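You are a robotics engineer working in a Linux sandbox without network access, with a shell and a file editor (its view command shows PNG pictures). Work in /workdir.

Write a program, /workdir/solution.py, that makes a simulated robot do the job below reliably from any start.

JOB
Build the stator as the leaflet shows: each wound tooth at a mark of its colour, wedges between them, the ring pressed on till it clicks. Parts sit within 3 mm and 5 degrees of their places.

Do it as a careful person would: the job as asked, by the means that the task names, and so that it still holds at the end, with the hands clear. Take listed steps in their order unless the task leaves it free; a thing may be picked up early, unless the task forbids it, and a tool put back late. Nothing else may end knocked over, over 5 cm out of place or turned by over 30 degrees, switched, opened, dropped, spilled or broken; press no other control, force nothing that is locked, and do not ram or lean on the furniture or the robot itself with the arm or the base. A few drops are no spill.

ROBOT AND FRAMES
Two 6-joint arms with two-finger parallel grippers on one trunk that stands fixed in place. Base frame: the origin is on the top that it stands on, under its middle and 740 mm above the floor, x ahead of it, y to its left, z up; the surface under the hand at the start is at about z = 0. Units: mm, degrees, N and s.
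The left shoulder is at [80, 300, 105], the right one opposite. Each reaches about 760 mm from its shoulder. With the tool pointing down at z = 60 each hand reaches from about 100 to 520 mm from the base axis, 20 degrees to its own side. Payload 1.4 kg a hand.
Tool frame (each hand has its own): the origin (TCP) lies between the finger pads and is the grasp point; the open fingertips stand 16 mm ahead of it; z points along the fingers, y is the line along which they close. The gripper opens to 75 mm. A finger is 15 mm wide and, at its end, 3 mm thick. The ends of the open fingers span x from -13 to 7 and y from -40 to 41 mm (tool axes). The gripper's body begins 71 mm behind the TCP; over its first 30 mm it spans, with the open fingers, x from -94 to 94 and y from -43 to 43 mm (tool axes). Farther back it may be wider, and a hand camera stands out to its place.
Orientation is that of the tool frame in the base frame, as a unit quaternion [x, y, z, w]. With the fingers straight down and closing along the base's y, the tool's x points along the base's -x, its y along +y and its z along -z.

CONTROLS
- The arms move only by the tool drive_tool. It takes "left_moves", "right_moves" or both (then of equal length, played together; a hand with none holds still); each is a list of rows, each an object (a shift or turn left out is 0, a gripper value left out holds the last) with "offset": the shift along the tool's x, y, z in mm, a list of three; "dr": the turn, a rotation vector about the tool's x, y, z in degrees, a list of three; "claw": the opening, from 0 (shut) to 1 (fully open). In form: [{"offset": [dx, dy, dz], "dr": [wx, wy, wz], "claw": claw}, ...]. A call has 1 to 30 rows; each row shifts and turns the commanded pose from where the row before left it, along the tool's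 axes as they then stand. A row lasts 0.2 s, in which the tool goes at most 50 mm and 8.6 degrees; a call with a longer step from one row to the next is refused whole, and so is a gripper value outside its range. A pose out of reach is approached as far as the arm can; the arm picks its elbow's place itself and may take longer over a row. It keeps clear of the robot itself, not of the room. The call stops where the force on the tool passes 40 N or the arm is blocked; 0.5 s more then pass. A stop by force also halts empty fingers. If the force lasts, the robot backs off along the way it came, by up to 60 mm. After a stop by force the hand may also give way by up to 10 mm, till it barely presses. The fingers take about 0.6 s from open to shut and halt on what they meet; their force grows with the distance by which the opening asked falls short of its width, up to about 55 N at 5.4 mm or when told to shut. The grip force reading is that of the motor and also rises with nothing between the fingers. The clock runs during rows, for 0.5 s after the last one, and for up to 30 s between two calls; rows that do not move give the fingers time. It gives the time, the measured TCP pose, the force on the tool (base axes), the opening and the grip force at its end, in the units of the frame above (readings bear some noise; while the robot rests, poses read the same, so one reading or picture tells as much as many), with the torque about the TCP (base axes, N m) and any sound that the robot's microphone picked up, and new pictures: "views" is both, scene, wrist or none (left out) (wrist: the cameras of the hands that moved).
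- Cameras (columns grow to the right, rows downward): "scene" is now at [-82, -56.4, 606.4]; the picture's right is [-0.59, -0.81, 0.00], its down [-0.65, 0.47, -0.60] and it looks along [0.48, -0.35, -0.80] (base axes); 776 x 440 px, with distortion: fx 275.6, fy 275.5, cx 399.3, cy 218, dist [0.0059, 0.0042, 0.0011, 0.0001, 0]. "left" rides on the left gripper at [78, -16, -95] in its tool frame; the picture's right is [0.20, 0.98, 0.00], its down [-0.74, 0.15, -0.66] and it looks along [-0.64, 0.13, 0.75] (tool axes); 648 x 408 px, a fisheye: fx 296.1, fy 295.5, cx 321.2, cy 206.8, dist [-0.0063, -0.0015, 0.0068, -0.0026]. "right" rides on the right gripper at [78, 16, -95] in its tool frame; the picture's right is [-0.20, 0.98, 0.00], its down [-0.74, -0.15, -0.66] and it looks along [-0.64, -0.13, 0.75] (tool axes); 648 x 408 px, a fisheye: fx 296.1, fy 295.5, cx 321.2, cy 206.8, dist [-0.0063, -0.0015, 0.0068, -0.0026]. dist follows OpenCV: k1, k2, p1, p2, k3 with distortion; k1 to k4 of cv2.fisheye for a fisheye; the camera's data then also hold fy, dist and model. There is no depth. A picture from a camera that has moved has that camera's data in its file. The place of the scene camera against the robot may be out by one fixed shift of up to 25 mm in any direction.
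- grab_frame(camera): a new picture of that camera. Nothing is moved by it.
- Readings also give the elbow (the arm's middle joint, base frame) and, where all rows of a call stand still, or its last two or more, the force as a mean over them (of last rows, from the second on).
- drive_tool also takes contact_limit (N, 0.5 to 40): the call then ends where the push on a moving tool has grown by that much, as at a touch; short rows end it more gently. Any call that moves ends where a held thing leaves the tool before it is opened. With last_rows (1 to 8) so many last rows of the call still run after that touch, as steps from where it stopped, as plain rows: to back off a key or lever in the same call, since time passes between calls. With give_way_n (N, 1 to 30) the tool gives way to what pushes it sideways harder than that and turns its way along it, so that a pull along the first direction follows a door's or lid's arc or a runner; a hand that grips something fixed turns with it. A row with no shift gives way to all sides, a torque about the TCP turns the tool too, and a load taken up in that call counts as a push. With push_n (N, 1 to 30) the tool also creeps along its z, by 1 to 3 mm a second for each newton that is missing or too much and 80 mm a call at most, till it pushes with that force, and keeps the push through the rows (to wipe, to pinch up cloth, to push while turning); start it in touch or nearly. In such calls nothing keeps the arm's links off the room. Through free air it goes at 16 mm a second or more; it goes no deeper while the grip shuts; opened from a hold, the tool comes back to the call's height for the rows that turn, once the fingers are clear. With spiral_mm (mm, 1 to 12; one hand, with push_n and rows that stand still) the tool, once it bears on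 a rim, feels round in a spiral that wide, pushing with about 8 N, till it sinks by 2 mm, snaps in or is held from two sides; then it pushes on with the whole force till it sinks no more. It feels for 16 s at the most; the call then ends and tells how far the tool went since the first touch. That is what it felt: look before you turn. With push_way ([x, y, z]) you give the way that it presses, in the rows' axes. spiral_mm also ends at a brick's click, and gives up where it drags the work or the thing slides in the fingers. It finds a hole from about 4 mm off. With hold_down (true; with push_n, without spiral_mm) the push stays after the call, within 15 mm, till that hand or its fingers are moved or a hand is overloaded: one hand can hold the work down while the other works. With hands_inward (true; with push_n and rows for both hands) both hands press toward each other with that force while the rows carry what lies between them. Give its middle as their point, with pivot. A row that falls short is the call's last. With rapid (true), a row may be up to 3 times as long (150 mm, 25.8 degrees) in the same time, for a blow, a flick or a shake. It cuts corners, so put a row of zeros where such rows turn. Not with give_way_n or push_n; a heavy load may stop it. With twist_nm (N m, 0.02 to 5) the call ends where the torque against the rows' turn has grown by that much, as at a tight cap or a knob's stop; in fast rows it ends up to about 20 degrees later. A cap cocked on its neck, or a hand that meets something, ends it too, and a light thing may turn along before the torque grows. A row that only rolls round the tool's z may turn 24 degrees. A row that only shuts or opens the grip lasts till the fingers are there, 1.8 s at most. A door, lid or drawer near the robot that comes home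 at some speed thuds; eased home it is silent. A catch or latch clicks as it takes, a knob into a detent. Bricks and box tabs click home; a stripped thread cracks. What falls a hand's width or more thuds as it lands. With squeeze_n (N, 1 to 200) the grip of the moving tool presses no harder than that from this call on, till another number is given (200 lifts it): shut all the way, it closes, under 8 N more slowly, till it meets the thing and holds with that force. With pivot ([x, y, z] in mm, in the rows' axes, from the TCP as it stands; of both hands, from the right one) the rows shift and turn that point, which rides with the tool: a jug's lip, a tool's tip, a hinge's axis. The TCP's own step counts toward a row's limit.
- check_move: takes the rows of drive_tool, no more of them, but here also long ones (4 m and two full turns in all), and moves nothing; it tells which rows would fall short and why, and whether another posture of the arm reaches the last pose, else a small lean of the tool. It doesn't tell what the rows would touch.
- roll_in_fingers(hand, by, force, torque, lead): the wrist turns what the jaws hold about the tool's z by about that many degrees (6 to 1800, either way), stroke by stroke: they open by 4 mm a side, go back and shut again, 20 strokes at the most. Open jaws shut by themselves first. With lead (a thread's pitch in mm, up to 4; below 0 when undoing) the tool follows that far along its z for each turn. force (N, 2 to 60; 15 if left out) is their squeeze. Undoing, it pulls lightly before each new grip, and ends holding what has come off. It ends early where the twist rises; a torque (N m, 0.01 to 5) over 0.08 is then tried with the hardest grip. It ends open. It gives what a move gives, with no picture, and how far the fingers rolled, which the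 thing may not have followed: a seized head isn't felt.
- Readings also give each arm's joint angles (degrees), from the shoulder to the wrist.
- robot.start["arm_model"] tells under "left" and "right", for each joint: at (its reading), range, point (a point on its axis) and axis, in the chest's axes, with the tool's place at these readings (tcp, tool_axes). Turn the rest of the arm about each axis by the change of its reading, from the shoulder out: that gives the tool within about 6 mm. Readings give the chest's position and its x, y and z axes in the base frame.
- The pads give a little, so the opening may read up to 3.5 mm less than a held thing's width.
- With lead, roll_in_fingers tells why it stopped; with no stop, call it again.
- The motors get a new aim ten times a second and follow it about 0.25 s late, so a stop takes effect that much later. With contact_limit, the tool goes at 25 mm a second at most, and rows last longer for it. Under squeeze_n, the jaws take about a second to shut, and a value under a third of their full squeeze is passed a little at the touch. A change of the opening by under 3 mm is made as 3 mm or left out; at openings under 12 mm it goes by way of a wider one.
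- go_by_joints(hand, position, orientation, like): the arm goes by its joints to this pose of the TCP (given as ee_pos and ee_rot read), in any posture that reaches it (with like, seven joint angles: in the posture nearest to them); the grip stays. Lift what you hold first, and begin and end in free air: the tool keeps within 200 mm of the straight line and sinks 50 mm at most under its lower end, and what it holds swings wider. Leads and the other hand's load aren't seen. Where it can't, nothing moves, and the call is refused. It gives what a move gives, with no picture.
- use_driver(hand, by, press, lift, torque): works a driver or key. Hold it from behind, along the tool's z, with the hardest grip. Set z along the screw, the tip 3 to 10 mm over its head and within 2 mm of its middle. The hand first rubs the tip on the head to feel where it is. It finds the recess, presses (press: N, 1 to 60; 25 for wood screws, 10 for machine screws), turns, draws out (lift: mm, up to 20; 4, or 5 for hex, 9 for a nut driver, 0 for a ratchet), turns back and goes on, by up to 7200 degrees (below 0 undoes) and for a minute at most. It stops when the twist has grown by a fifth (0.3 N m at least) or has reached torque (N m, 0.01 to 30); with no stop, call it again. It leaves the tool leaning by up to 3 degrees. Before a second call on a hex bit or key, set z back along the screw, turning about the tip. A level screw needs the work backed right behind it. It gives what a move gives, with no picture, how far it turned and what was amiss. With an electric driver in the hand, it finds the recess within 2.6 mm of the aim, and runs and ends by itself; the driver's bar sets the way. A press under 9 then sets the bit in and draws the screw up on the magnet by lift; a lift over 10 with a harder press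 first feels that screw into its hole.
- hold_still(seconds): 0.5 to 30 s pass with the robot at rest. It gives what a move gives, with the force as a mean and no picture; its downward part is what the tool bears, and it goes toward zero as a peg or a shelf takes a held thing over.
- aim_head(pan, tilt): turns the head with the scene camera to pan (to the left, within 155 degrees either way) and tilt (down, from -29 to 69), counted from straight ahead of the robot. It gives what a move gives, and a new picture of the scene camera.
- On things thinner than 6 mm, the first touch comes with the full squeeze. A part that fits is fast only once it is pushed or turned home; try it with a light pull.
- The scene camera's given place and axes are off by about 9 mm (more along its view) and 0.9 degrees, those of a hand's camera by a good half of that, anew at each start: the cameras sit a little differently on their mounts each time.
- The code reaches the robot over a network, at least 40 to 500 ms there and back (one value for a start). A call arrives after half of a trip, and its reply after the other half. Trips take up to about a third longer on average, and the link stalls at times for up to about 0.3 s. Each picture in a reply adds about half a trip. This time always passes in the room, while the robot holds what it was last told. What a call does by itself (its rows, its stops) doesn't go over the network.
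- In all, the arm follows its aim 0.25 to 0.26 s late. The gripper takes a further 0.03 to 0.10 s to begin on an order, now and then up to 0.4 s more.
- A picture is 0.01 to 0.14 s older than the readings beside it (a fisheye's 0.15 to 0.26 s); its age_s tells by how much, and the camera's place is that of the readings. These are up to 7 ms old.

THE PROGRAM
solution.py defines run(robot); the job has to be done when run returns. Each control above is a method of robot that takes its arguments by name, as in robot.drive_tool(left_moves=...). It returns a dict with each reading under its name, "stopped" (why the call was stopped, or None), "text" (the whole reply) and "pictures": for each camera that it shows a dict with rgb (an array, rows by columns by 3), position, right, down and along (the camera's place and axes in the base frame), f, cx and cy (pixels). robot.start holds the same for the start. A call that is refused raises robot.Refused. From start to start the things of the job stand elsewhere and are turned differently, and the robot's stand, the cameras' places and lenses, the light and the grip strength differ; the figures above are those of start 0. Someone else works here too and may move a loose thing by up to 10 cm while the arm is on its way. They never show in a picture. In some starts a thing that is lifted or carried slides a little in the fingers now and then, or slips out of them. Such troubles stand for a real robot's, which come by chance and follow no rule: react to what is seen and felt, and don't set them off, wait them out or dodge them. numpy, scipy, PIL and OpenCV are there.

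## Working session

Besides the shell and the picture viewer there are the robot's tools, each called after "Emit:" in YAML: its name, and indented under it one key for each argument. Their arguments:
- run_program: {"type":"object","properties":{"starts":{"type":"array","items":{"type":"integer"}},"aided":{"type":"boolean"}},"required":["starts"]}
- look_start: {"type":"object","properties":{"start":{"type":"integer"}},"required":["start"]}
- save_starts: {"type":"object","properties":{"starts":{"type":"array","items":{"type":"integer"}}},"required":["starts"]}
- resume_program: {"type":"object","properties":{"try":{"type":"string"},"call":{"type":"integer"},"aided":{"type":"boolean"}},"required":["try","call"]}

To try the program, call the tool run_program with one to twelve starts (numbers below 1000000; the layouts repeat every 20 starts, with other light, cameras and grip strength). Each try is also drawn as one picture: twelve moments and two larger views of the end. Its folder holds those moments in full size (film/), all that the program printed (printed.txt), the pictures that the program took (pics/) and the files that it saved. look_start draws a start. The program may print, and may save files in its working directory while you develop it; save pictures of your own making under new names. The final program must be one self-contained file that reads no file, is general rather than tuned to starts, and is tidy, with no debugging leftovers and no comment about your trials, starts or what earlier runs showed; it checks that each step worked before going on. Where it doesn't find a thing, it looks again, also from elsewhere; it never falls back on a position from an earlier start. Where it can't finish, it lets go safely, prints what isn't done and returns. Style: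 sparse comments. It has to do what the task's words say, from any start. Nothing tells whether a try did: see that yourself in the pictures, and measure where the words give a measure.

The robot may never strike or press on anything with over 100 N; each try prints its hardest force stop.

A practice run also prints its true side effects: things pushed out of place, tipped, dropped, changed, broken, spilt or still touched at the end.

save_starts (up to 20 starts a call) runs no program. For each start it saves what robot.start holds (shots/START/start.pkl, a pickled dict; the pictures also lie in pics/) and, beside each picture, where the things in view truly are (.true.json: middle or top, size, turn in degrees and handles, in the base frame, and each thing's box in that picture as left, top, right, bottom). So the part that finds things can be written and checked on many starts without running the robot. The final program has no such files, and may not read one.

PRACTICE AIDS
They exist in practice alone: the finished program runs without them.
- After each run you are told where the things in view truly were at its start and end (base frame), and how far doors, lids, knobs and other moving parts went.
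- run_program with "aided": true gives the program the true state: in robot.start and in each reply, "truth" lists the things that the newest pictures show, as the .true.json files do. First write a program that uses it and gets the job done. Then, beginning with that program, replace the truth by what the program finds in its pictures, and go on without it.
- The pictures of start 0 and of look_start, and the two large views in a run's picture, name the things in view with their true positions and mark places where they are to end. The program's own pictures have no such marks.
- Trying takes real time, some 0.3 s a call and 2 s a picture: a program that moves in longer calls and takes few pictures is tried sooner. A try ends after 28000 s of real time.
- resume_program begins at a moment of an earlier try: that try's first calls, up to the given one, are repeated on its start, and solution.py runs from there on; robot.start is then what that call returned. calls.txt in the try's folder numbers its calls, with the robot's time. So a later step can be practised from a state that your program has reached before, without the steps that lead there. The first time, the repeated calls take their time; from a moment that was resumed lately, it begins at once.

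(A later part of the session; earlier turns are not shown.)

```bash
cd /workdir && cat src/a_geom.py src/b_shapes.py
```

```text
"""Builds the stator: nine wound teeth, nine wedges between them, and the ring on top.

Units are mm, degrees and N. Poses are 4x4 matrices.
"""
import contextlib
import heapq
import itertools

import cv2
import numpy as np
from scipy.optimize import linear_sum_assignment
from scipy.spatial import ConvexHull, distance_matrix
from scipy.spatial.transform import Rotation


class Trouble(Exception):
    """A step did not work."""


# ---------------------------------------------------------------- poses

def shift(x=0.0, y=0.0, z=0.0):
    M = np.eye(4)
    M[:3, 3] = x, y, z
    return M


def turn(axis, angle):
    i, j = {'x': (1, 2), 'y': (2, 0), 'z': (0, 1)}[axis]
    M = np.eye(4)
    M[i, i] = M[j, j] = np.cos(np.radians(angle))
    M[j, i] = np.sin(np.radians(angle))
    M[i, j] = -M[j, i]
    return M


def inv(M):
    N = np.eye(4)
    N[:3, :3] = M[:3, :3].T
    N[:3, 3] = -M[:3, 3] @ M[:3, :3]
    return N


def to_vector(M):
    return np.r_[M[:3, 3], Rotation.from_matrix(M[:3, :3]).as_rotvec(degrees=True)]


def from_vector(v):
    M = shift(*v[:3])
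    M[:3, :3] = Rotation.from_rotvec(v[3:], degrees=True).as_matrix()
    return M


def apply(M, points):
    return np.asarray(points) @ M[:3, :3].T + M[:3, 3]


def unit(v):
    return v / (np.linalg.norm(v, axis=-1, keepdims=True) + 1e-12)


def bearing(v):
    return np.degrees(np.arctan2(v[1], v[0]))


def tilt(M):
    return np.degrees(np.arccos(np.clip(M[2, 2], -1, 1)))


def apart(A, B):
    return np.linalg.norm(A[:2, 3] - B[:2, 3])


def twist(A, B):
    return np.degrees(np.arccos(np.clip((np.sum(A[:3, :3] * B[:3, :3]) - 1) / 2, -1, 1)))


# ---------------------------------------------------------------- kinematics
# Joints: yaw, shoulder, elbow, pitch, side, roll.

DOWN = turn('y', 180)
BASE = {'left': np.array([60.0, 300, 105]), 'right': np.array([60.0, -300, 105])}
LOWEST = np.array([-145, -85, 32, -85, -85, -116.0])
HIGHEST = np.array([145, 115, 170, 86.8, 85, 116.0])
WRIST_TO_TOOL = shift(-44.05, 0, -166.3) @ DOWN


def links(hand, q):
    """The poses of forearm, wrist and tool."""
    forearm = shift(*BASE[hand]) @ turn('z', q[0]) @ shift(20) @ turn('y', q[1]) @ shift(z=264) @ turn('y', q[2] - 90)
    wrist = forearm @ shift(245, 0, 60) @ turn('y', q[3] - 90) @ shift(z=-74)
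    return forearm, wrist, wrist @ turn('x', q[4]) @ turn('z', q[5]) @ WRIST_TO_TOOL


def forward(hand, q):
    return links(hand, q)[-1]


def bulk(hand, q):
    """The middles of balls, 50 mm in radius, that cover the arm from the elbow on."""
    middles = ([(0, 0, 0), (50, 0, 50), (115, 0, 60), (180, 0, 60), (245, 0, 60)], [(0, 0, 0), (45, 0, 0), (90, 0, 0)],
               [(-44, 0, -130), (-60, 0, -86), (0, 0, -86), (70, 0, -100)])
    return np.vstack([apply(M, points) for M, points in zip(links(hand, q), middles)])


def inverse(hand, M):
    W = M @ inv(WRIST_TO_TOOL)
    c = W[:3, 3] - BASE[hand]
    yaw = bearing(c)
    N = turn('z', -yaw) @ W
    pitch = np.arctan2(N[0, 2], N[2, 2])
    r, z = np.hypot(c[0], c[1]) + 74 * np.sin(pitch) - 20, c[2] + 74 * np.cos(pitch)
    upper, fore = 264, np.hypot(245, 60)
    span = np.clip(np.hypot(r, z), 20, upper + fore - 0.01)
    shoulder = 90 - bearing((r, z)) - np.degrees(np.arccos((upper ** 2 + span ** 2 - fore ** 2) / (2 * upper * span)))
    elbow = 180 + bearing((245, 60)) - np.degrees(np.arccos((upper ** 2 + fore ** 2 - span ** 2) / (2 * upper * fore)))
    return np.array([yaw, shoulder, elbow, np.degrees(pitch) + 180 - shoulder - elbow,
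                     -np.degrees(np.arcsin(np.clip(N[1, 2], -1, 1))), bearing((N[1, 1], N[1, 0]))])


# ---------------------------------------------------------------- shapes

NONE, RED, YELLOW, BLUE, CREAM, WOOD, COPPER, STEEL, MAT, DARK, HAND = range(11)
COLOURS = (RED, YELLOW, BLUE)


class Shape:
    """Convex solids, each of one material. The outlines of the key materials are sought in pictures."""

    def __init__(self, solids, keys=()):
        self.keys, self.first, planes, points, tangents = keys, [], [], [], []
        for corners, _ in solids:
            hull = ConvexHull(corners)
            self.first.append(len(planes))
            planes += list(np.unique(hull.equations.round(4), axis=0))
            for i, neighbours in enumerate(hull.neighbors):
                for k, j in enumerate(neighbours):
                    if j > i and hull.equations[i, :3] @ hull.equations[j, :3] < 0.9995:
                        a, b = corners[np.delete(hull.simplices[i], k)]
                        n = int(np.linalg.norm(b - a) / 2 + 0.6)
                        points += [a + (b - a) * (t + 0.5) / n for t in range(n)]
                        tangents += [unit(b - a)] * n
        self.planes, self.points, self.tangents = np.float32(planes), np.array(points), np.array(tangents)
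        self.materials = np.array([material for _, material in solids])
        self.corners = np.vstack([corners for corners, _ in solids])
        self.middle = (self.corners.min(0) + self.corners.max(0)) / 2
        self.radius = np.linalg.norm(self.corners - self.middle, axis=1).max()

    def distance(self, points, most):
        """Roughly how far the nearest of the points lies outside."""
        points = points[np.linalg.norm(points - self.middle, axis=1) < self.radius + most]
        if not len(points):
            return most
        return np.maximum.reduceat(points @ self.planes[:, :3].T + self.planes[:, 3], self.first, 1).min()


def cast(rays, bodies):
    """Depth and material of what each ray from the origin meets first."""
    depth, material = np.full(len(rays), np.inf), np.full(len(rays), NONE)
    for shape, M in bodies:
        c = apply(M, shape.middle)
        i = np.flatnonzero(c @ c - np.maximum(rays @ c, 0) ** 2 < shape.radius ** 2)
        if not len(i):
            continue
        slope = np.float32(rays[i] @ M[:3, :3]) @ shape.planes[:, :3].T
        slope[slope == 0] = 1e-9
        t = -(shape.planes[:, :3] @ np.float32(inv(M)[:3, 3]) + shape.planes[:, 3]) / slope
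        enter = np.maximum.reduceat(np.where(slope < 0, t, 0), shape.first, 1)
        enter[enter >= np.minimum.reduceat(np.where(slope > 0, t, np.inf), shape.first, 1)] = np.inf
        nearer = enter.min(1) < depth[i]
        depth[i[nearer]], material[i[nearer]] = enter.min(1)[nearer], shape.materials[enter.argmin(1)[nearer]]
    return depth, material


def box(*spans):
    return np.array(list(itertools.product(*spans)), float)


def taper(xs, halves, zs):
    return np.vstack([box([x], (-w, w), zs) for x, w in zip(xs, halves)])


def rounded(x, half, zs, ry, rz):
    arc = np.linspace(0, np.pi / 2, 4)
    return np.array([[x, side * (half + ry * (np.cos(t) - 1)), z + up * rz * (np.sin(t) - 1)]
                     for side in (-1, 1) for z, up in zip(zs, (-1, 1)) for t in arc])


def arc(radius, angles, zs):
    return np.array([[radius * np.cos(a), radius * np.sin(a), z] for a in np.radians(angles) for z in zs])


def tooth_shape(colour):
    """Origin in the middle of the foot, the dovetail toward +x. Only its top bears a coloured cap."""
    def flange(xs, half):
        return np.vstack([rounded(x, half, (0, 68), 3.8, 3.8) for x in xs])
    winding = np.vstack([rounded(-12.6, 12.7, (0.6, 67.4), 5.7, 9), rounded(7.5, 17.6, (0.6, 67.4), 10.6, 9)])
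    steel = (13.4, 54.6)
    return Shape([(flange((-14.5, -12.6), 13.35), colour), (flange((7.5, 9.5), 18.2), colour),
                  (box((-12.6, 7.5), (-7, 7), (60, 68)), colour), (winding, COPPER),
                  (taper((-18.3, -14.5), (13.9, 8.1), steel), STEEL), (box((9.5, 10.9), (-6.8, 6.8), steel), STEEL),
                  (taper((10.9, 19.5), (3.8, 7), steel), STEEL)], (colour,))


def housing_shape():
    """Origin on the table, a red slot toward +x."""
    solids = [(arc(102.4, range(0, 360, 5), (0, 8.8)), STEEL)]
    for k in range(9):
        wall = np.vstack([arc(85.4, range(-20, 21, 5), (8.8, RIM)), box([69.4], (-25.3, 25.3), (8.8, RIM))])
        for corners, material in ((wall, STEEL), (box((79, 85), (-7, 7), (RIM - 0.1, RIM + 0.1)), COLOURS[k % 3]),
                                  (box((88.1, 100.3), (-9, 9), (8.7, 8.9)), COLOURS[k % 3])):
            solids.append((apply(turn('z', 40 * k), corners), material))
    return Shape(solids, COLOURS)


def fingers_shape(opening, material=HAND):
    """The roots stay of the material HAND, whose edges are never sought."""
    levels = [((-8.5, 3.6), (-0.07, 2.8), 16), ((-31.8, 3.5), (0.7, 7.7), -10.8),
              ((-63.1, 3.7), (3.07, 21.7), -45), ((-63.1, 3.7), (3.07, 21.7), -55)]
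    solids = []
    for side in (-1, 1):
        cuts = [box(xs, [side * (opening / 2 + y) for y in ys], [z]) for xs, ys, z in levels]
        solids += [(np.vstack(pair), each) for *pair, each in zip(cuts, cuts[1:], (material, material, HAND))]
    return Shape(solids, (material,))


RIM = 62.4
HOUSING = housing_shape()
# Origin in the middle of the foot, the thick edge toward +x.
WEDGE = Shape([(np.vstack([taper((-12.3, 12.3), (2.2, 5.1), (4.1, 73.9)), taper((-10.4, 10.5), (1.5, 3.9), (0, 78))]), CREAM)],
              (CREAM,))
# Origin in the middle of the lower edge; it leans back toward +x.
LEAFLET = Shape([(apply(turn('y', 30), box((-5, 10), (-235, 235), (0, 300))), NONE)])
RACK = Shape([(box((-78, 78), (-58, 58), (0, 27.7)), WOOD)], (WOOD,))
POCKETS = [shift(52 * i, 40 * j, 6) for i in (-1, 0, 1) for j in (-1, 0, 1)]
RING = Shape([(np.vstack([arc(r, (a, a + 9), zs) for r in radii]), DARK)
              for radii, zs in (((73.3, 89.4), (7.5, 15)), ((86, 89.4), (0, 7.5))) for a in range(0, 360, 9)], (DARK,))


class Kind:
    """A sort of part.

    grips: frame (y along the closing line, z toward the part's top), width, cost, whether it can seat the part
    rests: the ways it can rest on the table; twins: the turns that leave its outline the same
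    capped: whether its top differs from its foot
    nose: the point that enters its seat first; mouth: the height at which it does
    swing: how far the fingers may lean along their pads and still seat it
    droop: how much lower than reckoned it may hang; crisp: the least score of a sound fit in the fingers
    """

    def __init__(self, name, shape, grips, rests, twins=(), span=360, sight=0, nose=(0, 0, 0), mouth=RIM, swing=35,
                 droop=4, crisp=0.55, capped=False):
        self.name, self.shape, self.grips, self.rests, self.twins = name, shape, grips, rests, [np.eye(4), *twins]
        self.span, self.sight, self.nose, self.mouth, self.swing = span, sight, np.array(nose, float), mouth, swing
        self.droop, self.crisp, self.crown = droop, crisp, np.array([3, 0, shape.corners[:, 2].max()])
        self.capped, self.equals = capped, self.twins[:1] if capped else self.twins

    def upright(self, M, cosine=0.9):
        return max((M @ twin)[2, 2] for twin in self.equals) > cosine

    def standable(self, hold):
        """Whether a hand that holds it so can stand it on its foot."""
        return self.upright(DOWN @ hold, 0.4)


class Part:
    def __init__(self, kind, pose, pocket=None):
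        self.kind, self.pose, self.pocket = kind, pose, pocket
        self.trust = 0  # the evidence that its cap is at the end where its pose has it

    @property
    def middle(self):
        return apply(self.pose, self.kind.shape.middle)

    def overlaps(self, other):
        """Whether two findings are likely of one part."""
        return np.linalg.norm(self.middle - other.middle) < (40 if self.kind is other.kind else 26)


def lying(shape, angle):
    M = turn('y', 90) @ turn('z', -angle) @ shift(*-shape.middle)
    return shift(z=-apply(M, shape.corners)[:, 2].min()) @ M


def tooth_kind(name, colour):
    shape = tooth_shape(colour)
    grips = [(shift(0.6, 0, 41) @ turn('z', 90), 38, 0, True), (shift(2, 0, 44), 35, 6, False)]
    grips += [(turn('z', 90 + angle) @ shift(0, 1.8, 41), 42, 10, False) for angle in (-42, 42)]
    rests = [np.eye(4)] + [lying(shape, angle) for angle in (99, 180, 42, 0)]
    return Kind(name, shape, grips, rests, [shift(z=68) @ turn('x', 180)], sight=50, nose=(15, 0, 13.4), capped=True)


TEETH = [tooth_kind('red tooth', RED), tooth_kind('yellow tooth', YELLOW), tooth_kind('blue tooth', BLUE)]
WEDGES = Kind('wedge', WEDGE, [(shift(0, 0, 60) @ turn('z', 90), 24.6, 0, True), (shift(0, 0, 60), 8, 3, True)],
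              [lying(WEDGE, 97), np.eye(4), lying(WEDGE, 0)], [shift(z=78) @ turn('x', 180)],
              sight=6, mouth=76, swing=70, droop=8, crisp=0.93)
RINGS = Kind('ring', RING, [(shift(81.3, 0, 12) @ turn('z', 90), 16, 0, True)], [np.eye(4)],
             [turn('z', angle) for angle in range(40, 360, 40)], span=1, swing=15, droop=28, crisp=0.4)
```

```bash
cd /workdir && cat src/c_vision.py src/e_find.py
```

```text
# ---------------------------------------------------------------- pictures

def camera_pose(picture):
    M = shift(*picture['position'])
    u, _, v = np.linalg.svd(np.array([picture[axis] for axis in ('right', 'down', 'along')]).T)
    M[:3, :3] = u @ v
    return M


def ramp(x, width):
    return np.float32(np.clip(0.5 + x / width, 0, 1))


def sample(image, uv):
    uv = np.float32(uv)
    return cv2.remap(image, uv[..., 0].copy(), uv[..., 1].copy(), cv2.INTER_LINEAR)


class View:
    """A picture, its camera's pose, and for each material a map of where it shows."""

    def __init__(self, picture, camera, blockers=()):
        self.lens, self.camera, self.blockers = picture, camera, list(blockers)
        self.rgb = np.float32(picture['rgb'])
        smooth = cv2.GaussianBlur(self.rgb, (0, 0), 0.7)
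        log, value = np.log(smooth + 6), smooth.max(2)
        a, b = log[..., 0] - log[..., 1], log[..., 2] - log[..., 1]
        green = (a < -0.08) & (a > -0.45) & (b < -0.03) & (b > -0.45) & (value > 40)
        if green.sum() > 500:  # the mat tells the colour cast
            a, b = a - np.median(a[green]) - 0.18, b - np.median(b[green]) - 0.16
        lit = ramp(value - 22, 14)
        self.maps = {
            RED: ramp(a - 0.45, 0.25) * ramp(b + 0.08 + 0.3 * a, 0.2) * lit,
            YELLOW: ramp(-b - 0.62, 0.3) * ramp(0.05 - a - 0.3 * b, 0.2) * lit,
            BLUE: ramp(b - a - 0.4, 0.3) * ramp(b - 0.12, 0.15) * lit,
            COPPER: ramp(a - 0.3, 0.2) * ramp(-b - 0.08 - 0.3 * a, 0.2) * ramp(a + 0.3 * b - 0.05, 0.2),
            CREAM: (ramp(-b - 0.15, 0.1) * ramp(b + 0.62, 0.2) * ramp(a + 0.07, 0.08) * ramp(0.18 - a, 0.1)
                    * ramp(value - 55, 30)),
            WOOD: ramp(a - 0.18, 0.1) * ramp(0.6 - a, 0.2) * ramp(-b - 0.2, 0.1),
            MAT: ramp(-a - 0.09, 0.1) * ramp(-b - 0.06, 0.1) * lit,
            STEEL: ramp(0.14 - np.hypot(a, b), 0.12)}
        self.maps[DARK] = self.maps[STEEL] * ramp(125 - value, 50)

    def project(self, points):
        """Pixels of points in the camera's frame."""
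        k, (x, y, z) = self.lens['dist'], np.moveaxis(points, -1, 0)
        if self.lens['model'] == 'fisheye':
            r = np.hypot(x, y) + 1e-9
            t = np.arctan2(r, z)
            scale = t * np.polyval([*k[::-1], 1], t * t) / r
            u, v = x * scale, y * scale
        else:
            x, y = x / np.maximum(z, 1e-6), y / np.maximum(z, 1e-6)
            r2 = x * x + y * y
            scale = np.polyval([k[4], k[1], k[0], 1], r2)
            u = x * scale + 2 * k[2] * x * y + k[3] * (r2 + 2 * x * x)
            v = y * scale + 2 * k[3] * x * y + k[2] * (r2 + 2 * y * y)
        return np.stack([self.lens['f'] * u + self.lens['cx'], self.lens['fy'] * v + self.lens['cy']], -1)

    def pixels(self, points):
        return self.project(apply(inv(self.camera), points))

    def inside(self, uv, margin=4):
        height, width = self.rgb.shape[:2]
        u, v = uv[..., 0], uv[..., 1]
        ok = (u > margin) & (u < width - 1 - margin) & (v > margin) & (v < height - 1 - margin)
        if self.lens['model'] == 'fisheye':
            ok &= np.hypot(u - self.lens['cx'], v - self.lens['cy']) < 315 - margin
        return ok

    def overhead(self, points, z, image):
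        """An image as it looks from above, at the ground points, if all it shows lay at height z."""
        uv = self.pixels(np.dstack([points, np.full(points.shape[:2], z)]))
        return sample(image, np.where(self.inside(uv, 0)[..., None], uv, -9))

    def bodies(self, others):
        return [(shape, inv(self.camera) @ M) for shape, M in others] + self.blockers

    def outline(self, shape, M, others):
        """The shape's visible edge points that border a key material, with the materials on both sides."""
        M = inv(self.camera) @ M
        points, bodies = apply(M, shape.points), [(shape, M)] + self.bodies(others)
        distance, rays = np.linalg.norm(points, axis=1), unit(points)
        across = np.cross(rays, shape.tangents @ M[:3, :3].T)
        i = np.flatnonzero(self.inside(self.project(points)) & (np.linalg.norm(across, axis=1) > 0.25))
        across = unit(across)

        def beside(px):
            pairs = np.vstack([rays[i] + across[i] * side * px / self.lens['f'] for side in (-1, 1)])
            return (x.reshape(2, -1) for x in cast(unit(pairs), bodies))

        depth, near = beside(0.15)
        key = np.isin(near, shape.keys) & (np.abs(depth - distance[i]) < 1)
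        ok = (near[0] != near[1]) & key.any(0) & (depth.min(0) > distance[i] - 1) & (near != HAND).all(0)
        i, near, key = i[ok], near[:, ok], key[:, ok]
        _, far = beside(2)
        ok = ((far == near) | (~key & (far != near[::-1]) & (far != HAND))).all(0)
        i, near, first = i[ok], near[:, ok], key[0, ok]
        outward = across[i] * np.where(first, 1, -1)[:, None] @ M[:3, :3]
        return i, outward, np.where(first, near[0], near[1]), np.where(first, near[1], near[0])

    def edges(self, shape, M, others, reach):
        """For each outline point: the edge found within reach pixels, its normal and a weight."""
        i, outward, inner, outer = self.outline(shape, M, others)
        if not len(i):
            return np.zeros((0, 3)), np.zeros((0, 2)), np.zeros((0, 2)), np.zeros(0)
        points = shape.points[i]
        uv = self.pixels(apply(M, points))
        along = unit(self.pixels(apply(M, points + 0.1 * shape.tangents[i])) - uv)
        normal = along[:, ::-1] * [1, -1]
        normal *= np.sign(((self.pixels(apply(M, points + 0.1 * outward)) - uv) * normal).sum(1))[:, None]
        steps = np.arange(-2 * reach - 7, 2 * reach + 8) / 2
        lines = uv[:, None] + steps[:, None] * normal[:, None]

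        def profile(image, k):
            return sum(sample(image, lines[k] + side * along[k, None]) for side in (-1, 0, 1)) / 3

        def fall(materials):
            values = np.zeros(lines.shape[:2], np.float32)
            for material in set(materials) & set(self.maps):
                values[materials == material] = profile(self.maps[material], materials == material)
            return cv2.filter2D(values, -1, np.float32([[1, 1, 1, 0.5, 0, -0.5, -1, -1, -1]]) / 3.5)

        step, rows = fall(inner), np.arange(len(i))
        merit = step * (1 - 0.5 * fall(np.where(outer == NONE, MAT, outer))) * np.exp(-0.35 * (steps / reach) ** 2)
        j = merit[:, 7:-7].argmax(1) + 7
        weight = np.clip(2.5 * step[rows, j] - 0.4, 0, 1) * self.inside(lines[rows, j], 2)
        colours = profile(self.rgb, rows)[rows[:, None], j[:, None] + np.arange(-6, 7)]
        level = (colours * (colours[:, 1:4].mean(1) - colours[:, -4:-1].mean(1))[:, None]).sum(2)
        slope = level[:, :-2] - level[:, 2:]
        k = slope[:, 1:-1].argmax(1) + 1
        a, b, c = slope[rows, k - 1], slope[rows, k], slope[rows, k + 1]
        found = steps[j] + (k - 5 + np.clip(0.5 * (a - c) / np.minimum(a - 2 * b + c, -1e-6), -0.5, 0.5)) / 2
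        return points, uv + found[:, None] * normal, normal, weight


class Fit:
    """The pose that lays a shape's outline on the edges in one or more views.

    sights: pairs of view and shape; spread: how far the guess may be off, in the shape's axes.
    """

    def __init__(self, sights, guess, spread, others=(), reaches=(8, 5, 3, 2)):
        prior = np.diag(1 / np.square(spread, dtype=float))
        self.pose, self.score, self.count, self.information = guess, 0, 0, prior
        for reach in reaches:
            found = [(view, *view.edges(shape, self.pose, others, reach)) for view, shape in sights]
            weight = np.concatenate([edge[-1] for edge in found])
            if len(weight) < 8:
                return
            points = np.vstack([edge[1] for edge in found])
            for k in range(1, 5):
                error = self.errors(found, self.pose)
                pull = np.stack([self.errors(found, self.pose @ shift(*d / 100)) - error for d in np.eye(3)], 1) * 100
                J, scale = np.c_[pull, np.radians(np.cross(points, pull))], max(0.5, 0.6 * reach / k)
                w = weight / (1 + (error / scale) ** 2) / max(1, scale) ** 2
                self.information = J.T @ (J * w[:, None]) + prior
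                step = np.linalg.solve(self.information, J.T @ (w * error) + prior @ to_vector(inv(guess) @ self.pose))
                self.pose = self.pose @ from_vector(-step)
        self.count = (weight * (np.abs(self.errors(found, self.pose)) < 1)).sum()
        self.score = self.count / len(weight)

    @staticmethod
    def errors(found, M):
        return np.concatenate([((view.pixels(apply(M, points)) - uv) * normal).sum(1)
                               for view, points, uv, normal, _ in found])


# ---------------------------------------------------------------- finding things

CELL = 3.0
GROUND = np.dstack(np.meshgrid(np.arange(-150, 850, CELL), np.arange(-850, 850, CELL), indexing='ij'))


def fan(point, spans):
    """Rays through a square grid round a point in the camera's frame."""
    right = unit(np.cross([0, 1, 0], point))
    return unit(point + spans[None, :, None] * right + spans[:, None, None] * np.cross(unit(point), right))


def likeliest(view, shape, fit, rivals, others, bias):
    """The given fit, unless one from a rival pose explains the picture better by more than the bias."""
    to_camera, key = inv(view.camera), shape.keys[0]
    rays = fan(apply(to_camera @ fit.pose, shape.middle), np.linspace(-1.7, 1.7, 110) * shape.radius)
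    uv, rays = view.project(rays), rays.reshape(-1, 3)
    behind, material = cast(rays, view.bodies(others))
    evidence = ((sample(view.maps[key], uv) - 0.4) * view.inside(uv, 0)).ravel() * (material != key)

    def cover(M):
        depth, label = cast(rays, [(shape, to_camera @ M)])
        return max(1, evidence[(label == key) & (depth < behind)].sum())

    fits = [Fit([(view, shape)], M, (3, 3, 4, 3, 3, 3), others, (6, 3, 2)) for M in sorted(rivals, key=cover)[-6:]]
    return max([fit, *fits], key=lambda each: cover(each.pose) * (0.3 + each.score) * (bias if each is fit else 1))


def match(view, shape, guesses, radius, others=()):
    """Slides each guess over the table to where the shape explains the picture best. Best first."""
    to_camera = inv(view.camera)
    centre = apply(to_camera @ guesses[0], shape.middle)
    distance = np.linalg.norm(centre)
    step = max(shape.radius / 26, 0.7 * distance / view.lens['f'])
    n, slack = int(1.1 * shape.radius / step) + 2, int(radius / step)
    rays = fan(centre, np.arange(-n - slack, n + slack + 1) * step)
    uv = view.project(rays)
    seen = view.inside(uv, 0) & (cast(rays.reshape(-1, 3), view.bodies(others))[0] > distance).reshape(uv.shape[:2])
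    maps = {material: sample(image, uv) for material, image in view.maps.items()}
    maps[STEEL] = 0.4 - sum(maps[material] for material in (*COLOURS, COPPER))
    evidence = {m: np.float32(seen * (maps[m] - 0.6 * maps[MAT] - 0.2)) for m in set(shape.materials)}
    window = rays[slack:slack + 2 * n + 1, slack:slack + 2 * n + 1].reshape(-1, 3)
    results = []
    for guess in guesses:
        labels = cast(window, [(shape, to_camera @ guess)])[1].reshape(2 * n + 1, -1)
        score = sum(cv2.matchTemplate(evidence[m], np.float32(labels == m), cv2.TM_CCORR) for m in evidence)
        i, j = np.unravel_index(score.argmax(), score.shape)
        ray, middle = view.camera[:3, :3] @ rays[i + n, j + n], apply(guess, shape.middle)
        spot = view.camera[:3, 3] + ray * (middle[2] - view.camera[2, 3]) / ray[2]
        results.append((score[i, j], score[i, j] / (labels != NONE).sum(), shift(*spot - middle) @ guess))
    return [result[1:] for result in sorted(results, key=lambda result: -result[0])]


def cap_evidence(view, kind, M, others):
    """The area, in square millimetres, that speaks for a tooth's pose against the same with its ends exchanged."""
    to_camera, key = inv(view.camera), kind.shape.keys[0]
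    rays = fan(apply(to_camera @ M, kind.shape.middle), np.arange(-55.0, 56))
    uv = view.project(rays)
    colour = (sample(view.maps[key] - view.maps[COPPER], uv) * view.inside(uv, 0)).ravel()
    labels = [cast(rays.reshape(-1, 3), [(kind.shape, to_camera @ M @ twin)] + view.bodies(others))[1] for twin in kind.twins]
    return colour[labels[0] == key].sum() - colour[labels[1] == key].sum()


def peaks(image, least, gap):
    image = image.copy()
    while image.max() > least:
        spot = GROUND[np.unravel_index(image.argmax(), image.shape)]
        yield spot
        image[disc(spot, gap)] = 0


def disc(spot, radius):
    return np.linalg.norm(GROUND - spot[:2], axis=2) < radius


def blur(image, size):
    return cv2.GaussianBlur(image, (0, 0), size / CELL)


def find_housing(view, others=()):
    """By the pattern of its coloured marks."""
    layers = []
    for radius, z in ((82, RIM), (94, 8.8)):
        maps = [cv2.dilate(view.overhead(GROUND, z, view.maps[colour]), np.ones((3, 3))) for colour in COLOURS]
        layers.append((radius, [np.pad(2 * blur(m, 3) - blur(m, 14) * 2, 40) for m in maps]))
    best = -np.inf, None
    for yaw in range(0, 120, 3):
        score = np.zeros(GROUND.shape[:2], np.float32)
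        for (radius, maps), k in itertools.product(layers, range(9)):
            i, j = np.round(40 + arc(radius / CELL, [yaw + 40 * k], [0])[0, :2]).astype(int)
            score += maps[k % 3][i:i + score.shape[0], j:j + score.shape[1]]
        if score.max() > best[0]:
            best = score.max(), shift(*GROUND[np.unravel_index(score.argmax(), score.shape)]) @ turn('z', yaw)
    return Fit([(view, HOUSING)], best[1], (20, 20, 20, 3, 3, 5), others, (10, 6, 4, 3, 2))


def find_mat(view):
    """The part of the ground that the mat covers, as a mask."""
    seen = cv2.morphologyEx(np.uint8(view.overhead(GROUND, 0, view.maps[MAT]) > 0.5), cv2.MORPH_OPEN, np.ones((7, 7)))
    _, labels, sizes, _ = cv2.connectedComponentsWithStats(seen)
    large = seen * (sizes[:, cv2.CC_STAT_AREA] > 2500)[labels]
    if not large.any():
        raise Trouble('the mat is not in sight')
    hull = cv2.fillConvexPoly(np.zeros(seen.shape, np.uint8), cv2.convexHull(cv2.findNonZero(large)), 1)
    return (cv2.erode(hull, np.ones((15, 15))) > 0) & (GROUND[..., 0] > 0)


def find_leaflet(view, mat):
    """By the lower edge of the largest white patch."""
    value = view.rgb.max(2)
    paper = view.maps[STEEL] * (value > 1.25 * np.median(value[view.maps[MAT] > 0.5]))
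    seen = np.uint8(blur(view.overhead(GROUND, 0, paper), 6) * mat * (GROUND[..., 0] > 150) > 0.5)
    _, labels, sizes, _ = cv2.connectedComponentsWithStats(seen)
    if not seen.any():
        return None
    patch = GROUND[labels == 1 + sizes[1:, cv2.CC_STAT_AREA].argmax()]
    corners = cv2.approxPolyDP(cv2.convexHull(np.float32(patch)), 10, True)[:, 0]
    edges = [shift(*(a + b) / 2) @ turn('z', bearing(b - a) - 90)
             for a, b in zip(corners, np.roll(corners, 1, 0)) if np.linalg.norm(b - a) > 200]
    return min(edges, key=lambda M: np.linalg.norm(M[:2, 3]), default=None)


def resting(kind, M):
    """How far a part that rests on the table may be off its guessed pose, in its own axes."""
    up = np.abs(M[2, :3]) > 0.8
    return np.r_[np.where(up, 4, 10), np.where(up, 0.05 if kind is RINGS else 12, 2)]


def locate(view, kind, spot, radius, others):
    """The likeliest pose of a loose part near a spot, and how well it explains the picture."""
    sharp = view.lens['model'] == 'fisheye'
    best, ends = (-1, None), kind.twins if kind.capped and sharp else [np.eye(4)]
    for rest in kind.rests:
        poses = [shift(*spot[:2]) @ turn('z', yaw) @ rest @ end for yaw in range(0, kind.span, 15) for end in ends]
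        guesses = match(view, kind.shape, poses, radius, others)
        if guesses[0][0] < max(best[0] - 0.1, 0.08) and kind is not RINGS:
            continue
        opposite = [g for g in guesses if g[1][:3, 0] @ guesses[0][1][:3, 0] < 0]
        for _, guess in guesses[:1] + opposite[:1]:
            spread, reaches = resting(kind, guess) * (1 if sharp else 0.5), (8, 5, 3, 2) if sharp else (3, 2)
            fit = Fit([(view, kind.shape)], guess, spread, others, reaches)
            afloat = np.clip(abs(apply(fit.pose, kind.shape.corners)[:, 2].min()) - 12, 0, 20) / 40
            inverted = 0.15 * (guess[2, 2] < -0.9)  # a bare foot looks much like a lying tooth's side
            worth = match(view, kind.shape, [fit.pose], 0, others)[0][0] * (0.6 + 0.5 * fit.score - afloat - inverted)
            if worth > best[0]:
                best = worth, shift(*fit.pose[:2, 3]) if kind is RINGS else fit.pose
        if best[0] > (0.45 if sharp else 0.33) and rest is kind.rests[0]:
            break
    return best


def likely_spots(view, kind, region):
    if kind is WEDGES:  # the leaflet and the floor have their colour too
        region = region & (blur(view.overhead(GROUND, 0, view.maps[MAT]), 30) > 0.4)
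    if kind is not RINGS:
        return peaks(blur(view.overhead(GROUND, kind.sight, view.maps[kind.shape.keys[0]]), 10) * region, 0.08, 45)
    distance = np.hypot(*np.meshgrid(*[np.arange(-36, 37) * CELL] * 2))

    def share(material, inner, outer):
        kernel = np.float32((distance > inner) & (distance < outer))
        return cv2.filter2D(view.overhead(GROUND, 10, view.maps[material]), -1, kernel / kernel.sum())

    return peaks(share(DARK, 75, 88) * share(MAT, 40, 66) * region, 0.6, 100)


def find_loose(view, kinds, region, others):
    """The loose parts in a region of the ground."""
    found = [(*locate(view, kind, spot, 30, others), kind)
             for kind in kinds for spot in itertools.islice(likely_spots(view, kind, region), 12 if kind is WEDGES else 6)]
    parts = []
    for worth, M, kind in sorted(found, key=lambda each: -each[0]):
        if M is not None and (kind is RINGS or worth > (0.28 if np.linalg.norm((M - view.camera)[:3, 3]) < 330 else 0.17)):
            part = Part(kind, M)
            if not any(part.overlaps(other) for other in parts):
                parts.append(part)
    return parts


def rack_shape(pockets, yaw=0):
    wedges = [(apply(pocket @ turn('z', yaw), WEDGE.corners), CREAM) for pocket in pockets]
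    return Shape([(RACK.corners, WOOD)] + wedges, (WOOD, CREAM))


def find_rack(view, pockets, region, others):
    kind = Kind('rack', rack_shape(pockets), [], [np.eye(4)])
    wood = blur(view.overhead(GROUND, 25, view.maps[WOOD]) * region, 30) * (blur(np.float32(region), 40) > 0.7)
    spots = itertools.islice(peaks(wood, 0.15, 120), 3)
    worth, M = max([locate(view, kind, spot, 40, others) for spot in spots] + [(0, None)], key=lambda each: each[0])
    return M if worth > 0.2 else None
```

```bash
cd /workdir && cat src/d_arm.py
```

```text
# ---------------------------------------------------------------- arms

PLAY = np.array([0.27, 0.68, 0.5, 0.42, 0.42, 0.38])  # how far friction makes each joint trail its command
STIFFNESS = np.array([80, 80, 80, 10, 10, 10.0])  # N m per radian
PARKED = np.array([0, -25, 60, 83, 0, 0.0])
LOOKOUT = np.array([-12, 80, 84, 0.0])
CLEAR = 97  # nothing on the table stands higher
TIP = np.array([-2.5, 0, 16])  # between the fingertips
PALM = np.vstack([box(np.linspace(-94, 94, 19), np.linspace(-43, 43, 9), [-71]), box((-94, 94), (-43, 0, 43), (-86, -101))])


def tool_pose(reply, hand):
    M = shift(*reply[hand + '_ee_pos'])
    M[:3, :3] = Rotation.from_quat(reply[hand + '_ee_rot']).as_matrix()
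    return M


def drawn_back(q, other):
    """A high posture with the yaw of q, its roll halfway to that of another."""
    return np.r_[q[0], PARKED[1:5], (q[5] + other[5]) / 2]


def still(count):
    return [{'offset': [0, 0, 0]} for _ in range(count)]


def finger_points(opening, between=False):
    """Points on the fingers, and perhaps midway between them, in the tool frame."""
    points = []
    for z in (16, 11, 5, -2, -11, -19, -27, -36, -45, -58):
        back, inner, outer = (np.interp(-z, (-16, 10.8, 45, 71), values)
                              for values in ((-8.5, -31.8, -63.1, -87), (0, 0.7, 3.1, 5), (2.8, 7.7, 21.7, 24)))
        ys = [side * (opening / 2 + y) for side in (-1, 1) for y in (inner, outer)]
        points.append(box(np.linspace(back, 3.6, 5), ys + [0] * between, [z]))
    return np.vstack(points)


def hand_points(opening):
    return np.vstack([finger_points(opening, True), PALM])


class Arm:
    """Moves one hand in true coordinates: the joints' readings plus their estimated offsets."""

    def __init__(self, robot, hand):
        self.robot, self.hand, self.base = robot, hand, BASE[hand]
        self.offsets, self.lag = np.zeros(6), np.zeros(6)
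        self.mount = inv(tool_pose(robot.start, hand)) @ camera_pose(robot.start['pictures'][hand])
        self.heard = ''
        self.read(robot.start)
        self.parked = self.aloft = False
        self.held = self.hold = None  # the part in the fingers, and its pose in the tool frame
        self.span, self.steepest, self.leaflet = 0, 87.4, None

    def read(self, reply):
        self.reply, self.q = reply, inverse(self.hand, tool_pose(reply, self.hand))
        self.width = reply[self.hand + '_width']
        self.heard += str(reply.get('heard') or '')

    @property
    def pose(self):
        return self.pose_at(self.q)

    @property
    def clear(self):
        """The height at which the hand and its load travel."""
        return CLEAR + (self.held.kind.droop if self.held else 0)

    def pose_at(self, q):
        return forward(self.hand, q + self.offsets)

    def allows(self, q):
        return (LOWEST < q).all() and (q < HIGHEST).all() and q[3] < self.steepest - 60 / (q[2] - 13.8)

    def solve(self, M):
        """The joint readings that put the tool at M, or None."""
        q = inverse(self.hand, M) - self.offsets
        return q if self.allows(q) else None

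    def leaning(self, M, most=45, pivot=None):
        """M, leant outward about the pivot as little as brings it in reach, or None."""
        if self.solve(M) is not None:
            return M
        wrist = (M @ inv(WRIST_TO_TOOL))[:3, 3] - self.base
        frame = shift(*(M[:3, 3] if pivot is None else pivot)) @ turn('z', bearing(wrist))
        outward = np.clip((230 - np.hypot(*wrist[:2])) / 20, 0, 3)  # near the base, leaning alone gains no height

        def leant(angle):
            return frame @ shift(outward * angle) @ turn('y', -angle) @ inv(frame) @ M

        for angle in (*range(4, most, 4), most):
            if self.solve(leant(angle)) is not None:
                for step in (2, 1, 0.5, 0.25):
                    if angle > step and self.solve(leant(angle - step)) is not None:
                        angle -= step
                return leant(angle)
        return None

    def joints(self, M, pivot=None):
        roll = inverse(self.hand, M)[5] - self.offsets[5]
        excess = np.sign(roll) * np.clip(abs(roll) - HIGHEST[5] + 0.5, 0, 4)
        M = self.leaning(M @ turn('z', 1.5 * excess), pivot=pivot)
        if M is None:
            raise Trouble('a pose is out of reach')
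        return self.solve(M)

    def bend(self, q, force):
        """How far the commands must lead the soft joints for the fingertips to press straight down."""
        levers = [apply(self.pose_at(q + axis), TIP)[2] - apply(self.pose_at(q), TIP)[2] for axis in np.eye(6)]
        return -np.degrees(force * np.degrees(levers) / 1000 / STIFFNESS)

    def lowest(self, M, load=None):
        """The lowest point of the fingers and their load, with the tool at M."""
        if load is None:
            load = apply(self.hold, self.held.kind.shape.corners) if self.held else np.zeros((0, 3))
        points = apply(M, np.vstack([hand_points(self.width), load]))
        return points[points[:, 2].argmin()]

    def line(self, start, end, pivot=None):
        """Joint readings along a straight line; pivot is in the tool frame."""
        change = to_vector(inv(start) @ end)
        n = int(np.linalg.norm(change[:3]) / 20) + 1
        poses = [start @ from_vector(change * (k + 1) / n) for k in range(n)]
        return [self.joints(M, None if pivot is None else apply(M, pivot)) for M in poses]

    def climb(self, M, load=None):
        """The way up from M to where the hand clears everything, and away from the arm's own base."""
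        low = self.lowest(M, load)
        path = self.line(M, shift(z=self.clear - low[2]) @ M, apply(inv(M), low)) if low[2] < self.clear - 8 else []
        top = self.pose_at(path[-1]) if path else M
        out = (top[:3, 3] - self.base) * [1, 1, 0]
        if np.linalg.norm(out) < 190:
            path.append(self.joints(shift(*unit(out) * 210 - out) @ top))
        return path

    def route(self, M):
        """Up, across and down to M."""
        down = [*self.climb(M)[::-1], self.joints(M)]
        if self.aloft:
            return [drawn_back(down[0], self.q), *down]
        up = [self.q, *self.climb(self.pose)]
        return up[1:] + self.across(up[-1], down[0]) + down

    def across(self, start, end):
        """Stations between two postures that keep the arm off the leaflet and its load from dipping."""
        stations = []
        if abs(start[0] - end[0]) > 30:  # an arc would swing wide
            middle = self.pose_at((start + end) / 2)
            out = (self.pose_at(start)[:2, 3] + self.pose_at(end)[:2, 3]) / 2 - self.base[:2]
            middle[:2, 3] = self.base[:2] + unit(out) * max(np.linalg.norm(out), 240)
            stations = [] if self.leaning(middle) is None else [self.joints(middle)]
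        legs = np.vstack([np.linspace(a, b, 6)[1:] for a, b in zip([start, *stations], [*stations, end])])[:-1]
        if min(map(self.leeway, legs)) < min(45, self.leeway(start) - 5, self.leeway(end) - 5):
            note('detour')
            return [drawn_back(start, end), drawn_back(end, start)]
        poses = [self.pose_at(q) for q in legs]
        lows = [self.lowest(M) for M in poses]
        if min(low[2] for low in lows) > self.clear - 10:
            return stations
        return [self.joints(shift(z=max(0, self.clear - low[2])) @ M, low) for M, low in zip(poses, lows)]

    def leeway(self, q):
        return 60 if self.leaflet is None else LEAFLET.distance(apply(inv(self.leaflet), bulk(self.hand, q + self.offsets)), 60)

    def rows(self, path, speed=45, swing=8.3):
        """Rows along a path of joint readings, each led by the play of the joints that move."""
        rows, q, lag, way = [], self.q, self.lag, np.zeros(6)
        for goal in path:
            moving = np.abs(goal - q) > 0.03
            start, way = q + lag, np.where(moving, np.sign(goal - q), way)
            q, lag = goal, np.where(moving, PLAY * way, np.clip(lag, -PLAY, PLAY))
            for n in itertools.count(1):
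                poses = [forward(self.hand, start + (q + lag - start) * k / n) for k in range(n + 1)]
                steps = np.array([to_vector(inv(A) @ B) for A, B in zip(poses, poses[1:])])
                if (np.linalg.norm(steps.reshape(n, 2, 3), axis=2) < [speed, swing]).all():
                    break
            rows += [{'offset': step[:3].tolist(), 'dr': step[3:].tolist()} for step in steps]
        return rows, q + lag, way

    def possible(self, path):
        """Whether the robot's own body leaves the path free."""
        reply = self.robot.check_move(**{self.hand + '_moves': self.rows(path, 250, 60)[0][:30]})
        note('check', reply['text'][:150])
        return 'fall short' not in reply['text']

    def drive(self, rows, **options):
        try:
            self.read(self.robot.drive_tool(**{self.hand + '_moves': rows}, **options))
        except self.robot.Refused as refusal:
            raise Trouble(f'a move was refused: {refusal}') from refusal
        if self.held and self.width < self.span - 6:
            name, self.span = self.held.kind.name, self.width
            if self.width > 3 and 'left the tool' not in self.reply['text']:
                raise Trouble(f'the {name} has turned in the fingers')
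            self.held = None
            raise Trouble(f'the {name} has slipped out')
        return not self.reply['stopped'] and 'out of reach' not in self.reply['text']

    def move(self, path, opening=None, speed=45, **options):
        self.parked = self.aloft = False
        for _ in range(3):
            rows, aim, way = self.rows(path, speed)
            if opening is not None:
                rows[0]['claw'] = opening / 75
            before = path[-2] if len(path) > 1 else self.q
            done = all(self.drive(rows[k:k + 30], **options) for k in range(0, len(rows), 30))
            followed = way * (self.q - before) > 0.05
            free = np.where(followed, PLAY * way, np.clip(aim - self.q, -PLAY, PLAY))
            self.lag = (aim - self.q if self.bears() else free) * done
            if 'joint 4 at its end' not in self.reply['text']:
                break
            self.jump(np.minimum(self.q, HIGHEST - 1))  # the command has run ahead of the wrist
            self.steepest = max(self.steepest - 0.5, 85.4)
            path = path[np.linalg.norm(np.array(path) - self.q, axis=1).argmin():]
        return done

    def jump(self, q):
        """Goes to a posture whatever the last command was."""
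        M, angles = forward(self.hand, q), self.reply[self.hand + '_joint angles']
        try:
            self.read(self.robot.go_by_joints(hand=self.hand, position=M[:3, 3].tolist(), like=angles,
                                              orientation=Rotation.from_matrix(M[:3, :3]).as_quat().tolist()))
            self.lag = q - self.q
        except self.robot.Refused:
            self.lag = np.zeros(6)
        note('jump', q, self.lag)

    def travel(self, M, opening=None):
        for _ in range(2):
            if self.move(self.route(M), opening):
                return
        raise Trouble('the way is blocked')

    def slide(self, M, speed=25, pivot=None, **options):
        return self.move(self.line(self.pose, M, pivot), speed=speed, **options)

    def settle(self, M, point=(0, 0, 0), within=1.0, height=3.0):
        """Works against the joints' friction until a point of the tool is where it would be at M.

        Returns whether the tool hangs free."""
        for _ in range(6):
            miss, q = apply(M, point) - apply(self.pose, point), self.joints(M, apply(M, point))
            if self.bears():
                break
            if np.hypot(*miss[:2]) > 3 or abs(miss[2]) > height or twist(self.pose, self.pose_at(q)) > 1.2:
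                done = self.move([np.where(np.abs(q - self.q) > 0.15, q, self.q)])
            elif np.hypot(*miss[:2]) > within:  # yaw and elbow stick least
                axes = np.eye(6)[[0, 2]]
                J = np.array([apply(self.pose_at(self.q + axis), point) - apply(self.pose, point) for axis in axes])
                done = self.move([self.q + 0.8 * np.linalg.solve(J[:, :2].T, miss[:2]) @ axes])
            else:
                break
            if not done:
                break
        note('settled', _, apply(self.pose, point) - apply(M, point), self.reply[self.hand + '_ft_force'])
        return not self.bears()

    def bears(self):
        """Whether the tool presses down or sideways by more than the joints' friction accounts for."""
        x, y, z = self.reply[self.hand + '_ft_force']
        return max(z, np.hypot(x, y) - 4) > 6 + 1000 / np.linalg.norm(self.pose[:2, 3] - self.base[:2])

    def feel_table(self, M):
        """Goes down past M till the fingertips touch; returns how much higher than reckoned the table lies."""
        self.slide(M, 15)
        press([self], [self.joints(shift(z=-self.lowest(M)[2] - 4) @ M)], 4)
        height = self.lowest(self.pose)[2]
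        note('table', height, self.reply[self.hand + '_ft_force'])
        if height > 9:
            raise Trouble('a finger has landed on something')
        return height

    def rise(self):
        for _ in range(3):
            try:
                path = self.climb(self.pose)
            except Trouble:  # a joint is at its end
                path = [np.clip(self.q - (0, 6, 0, 0, 0, 0), LOWEST + 3, HIGHEST - 3)]
            if path:
                self.move(path)

    def withdraw(self, q):
        """Goes to a high posture, drawing back before it turns."""
        for attempt in range(3):
            if not self.aloft:
                self.rise()
            if attempt == 2:
                self.jump(drawn_back(self.q, self.q))
            self.aloft = self.move([q] if self.aloft else [drawn_back(self.q, q), q])
            if self.aloft:
                return
        raise Trouble(f'the {self.hand} arm cannot withdraw')

    def park(self):
        if not self.parked:
            self.withdraw(PARKED)
            self.parked = True

    def grip(self, opening, **options):
        self.drive([{'offset': [0, 0, 0], 'claw': min(1.0, opening / 75)}], **options)

    def look(self):
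        picture = self.robot.grab_frame(camera=self.hand)['pictures'][self.hand]
        return View(picture, self.pose @ self.mount, [(fingers_shape(self.width), inv(self.mount))])

    def learn_mount(self):
        """Finds the fingers in the hand's own pictures."""
        sights = []
        for opening in (15, 41, 75):
            self.grip(opening)
            picture = self.robot.grab_frame(camera=self.hand)['pictures'][self.hand]
            sights.append((View(picture, np.eye(4)), fingers_shape(self.width, DARK)))
        guesses = [inv(self.mount) @ shift(*d) for d in ((0, 0, 0), (7, 0, -7), (-7, 0, 7), (0, 7, 0), (0, -7, 0))]
        fit = max((Fit(sights, guess, (5, 5, 5, 0.4, 0.4, 0.4), reaches=(16, 12, 8, 5, 3, 2)) for guess in guesses),
                  key=lambda each: each.score)
        note('mount', fit.score, to_vector(self.mount @ fit.pose))
        if fit.score > 0.4:
            self.mount = inv(fit.pose)
        return fit.score > 0.4


def press(arms, postures, force):
    """Presses down with the fingertips, which bear on the work in these postures."""
    plans = [arm.rows([q + arm.bend(q, force)], 6, 2) for arm, q in zip(arms, postures)]
    count = max(len(plan[0]) for plan in plans) + 2
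    reply = arms[0].robot.drive_tool(**{arm.hand + '_moves': (plan[0] + still(count))[:count] for arm, plan in zip(arms, plans)})
    for arm, plan in zip(arms, plans):
        arm.read(reply)
        arm.lag = np.zeros(6) if reply['stopped'] else plan[1] - arm.q
    return reply


class Frame:
    """A running estimate of both arms' joint offsets and of the housing's place."""

    def __init__(self, arms, housing):
        self.arms = arms
        self.state = np.r_[np.zeros(12), housing[:2, 3], bearing(housing[:, 0])]
        self.covariance = np.diag(np.square([1.5] * 12 + [15, 15, 1.5]))

    def housing(self, state=None):
        x, y, yaw = (self.state if state is None else state)[12:]
        return shift(x, y) @ turn('z', yaw)

    def learn(self, arm, view, fit):
        seen, first = arm.mount @ inv(view.camera) @ fit.pose, 6 * self.arms.index(arm)

        def error(state):
            return to_vector(inv(self.housing(state)) @ forward(arm.hand, arm.q + state[first:first + 6]) @ seen)

        miss = error(self.state)
        J = np.stack([error(self.state + d / 100) - miss for d in np.eye(15)], 1) * 100
        noise = 9 * np.linalg.inv(fit.information) + np.diag(np.square([1.5] * 3 + [0.3] * 3))
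        gain = self.covariance @ J.T @ np.linalg.inv(J @ self.covariance @ J.T + noise)
        self.state = self.state - gain @ miss
        self.covariance = self.covariance - gain @ J @ self.covariance
        for k, each in enumerate(self.arms):
            each.offsets = self.state[6 * k:6 * k + 6]
```

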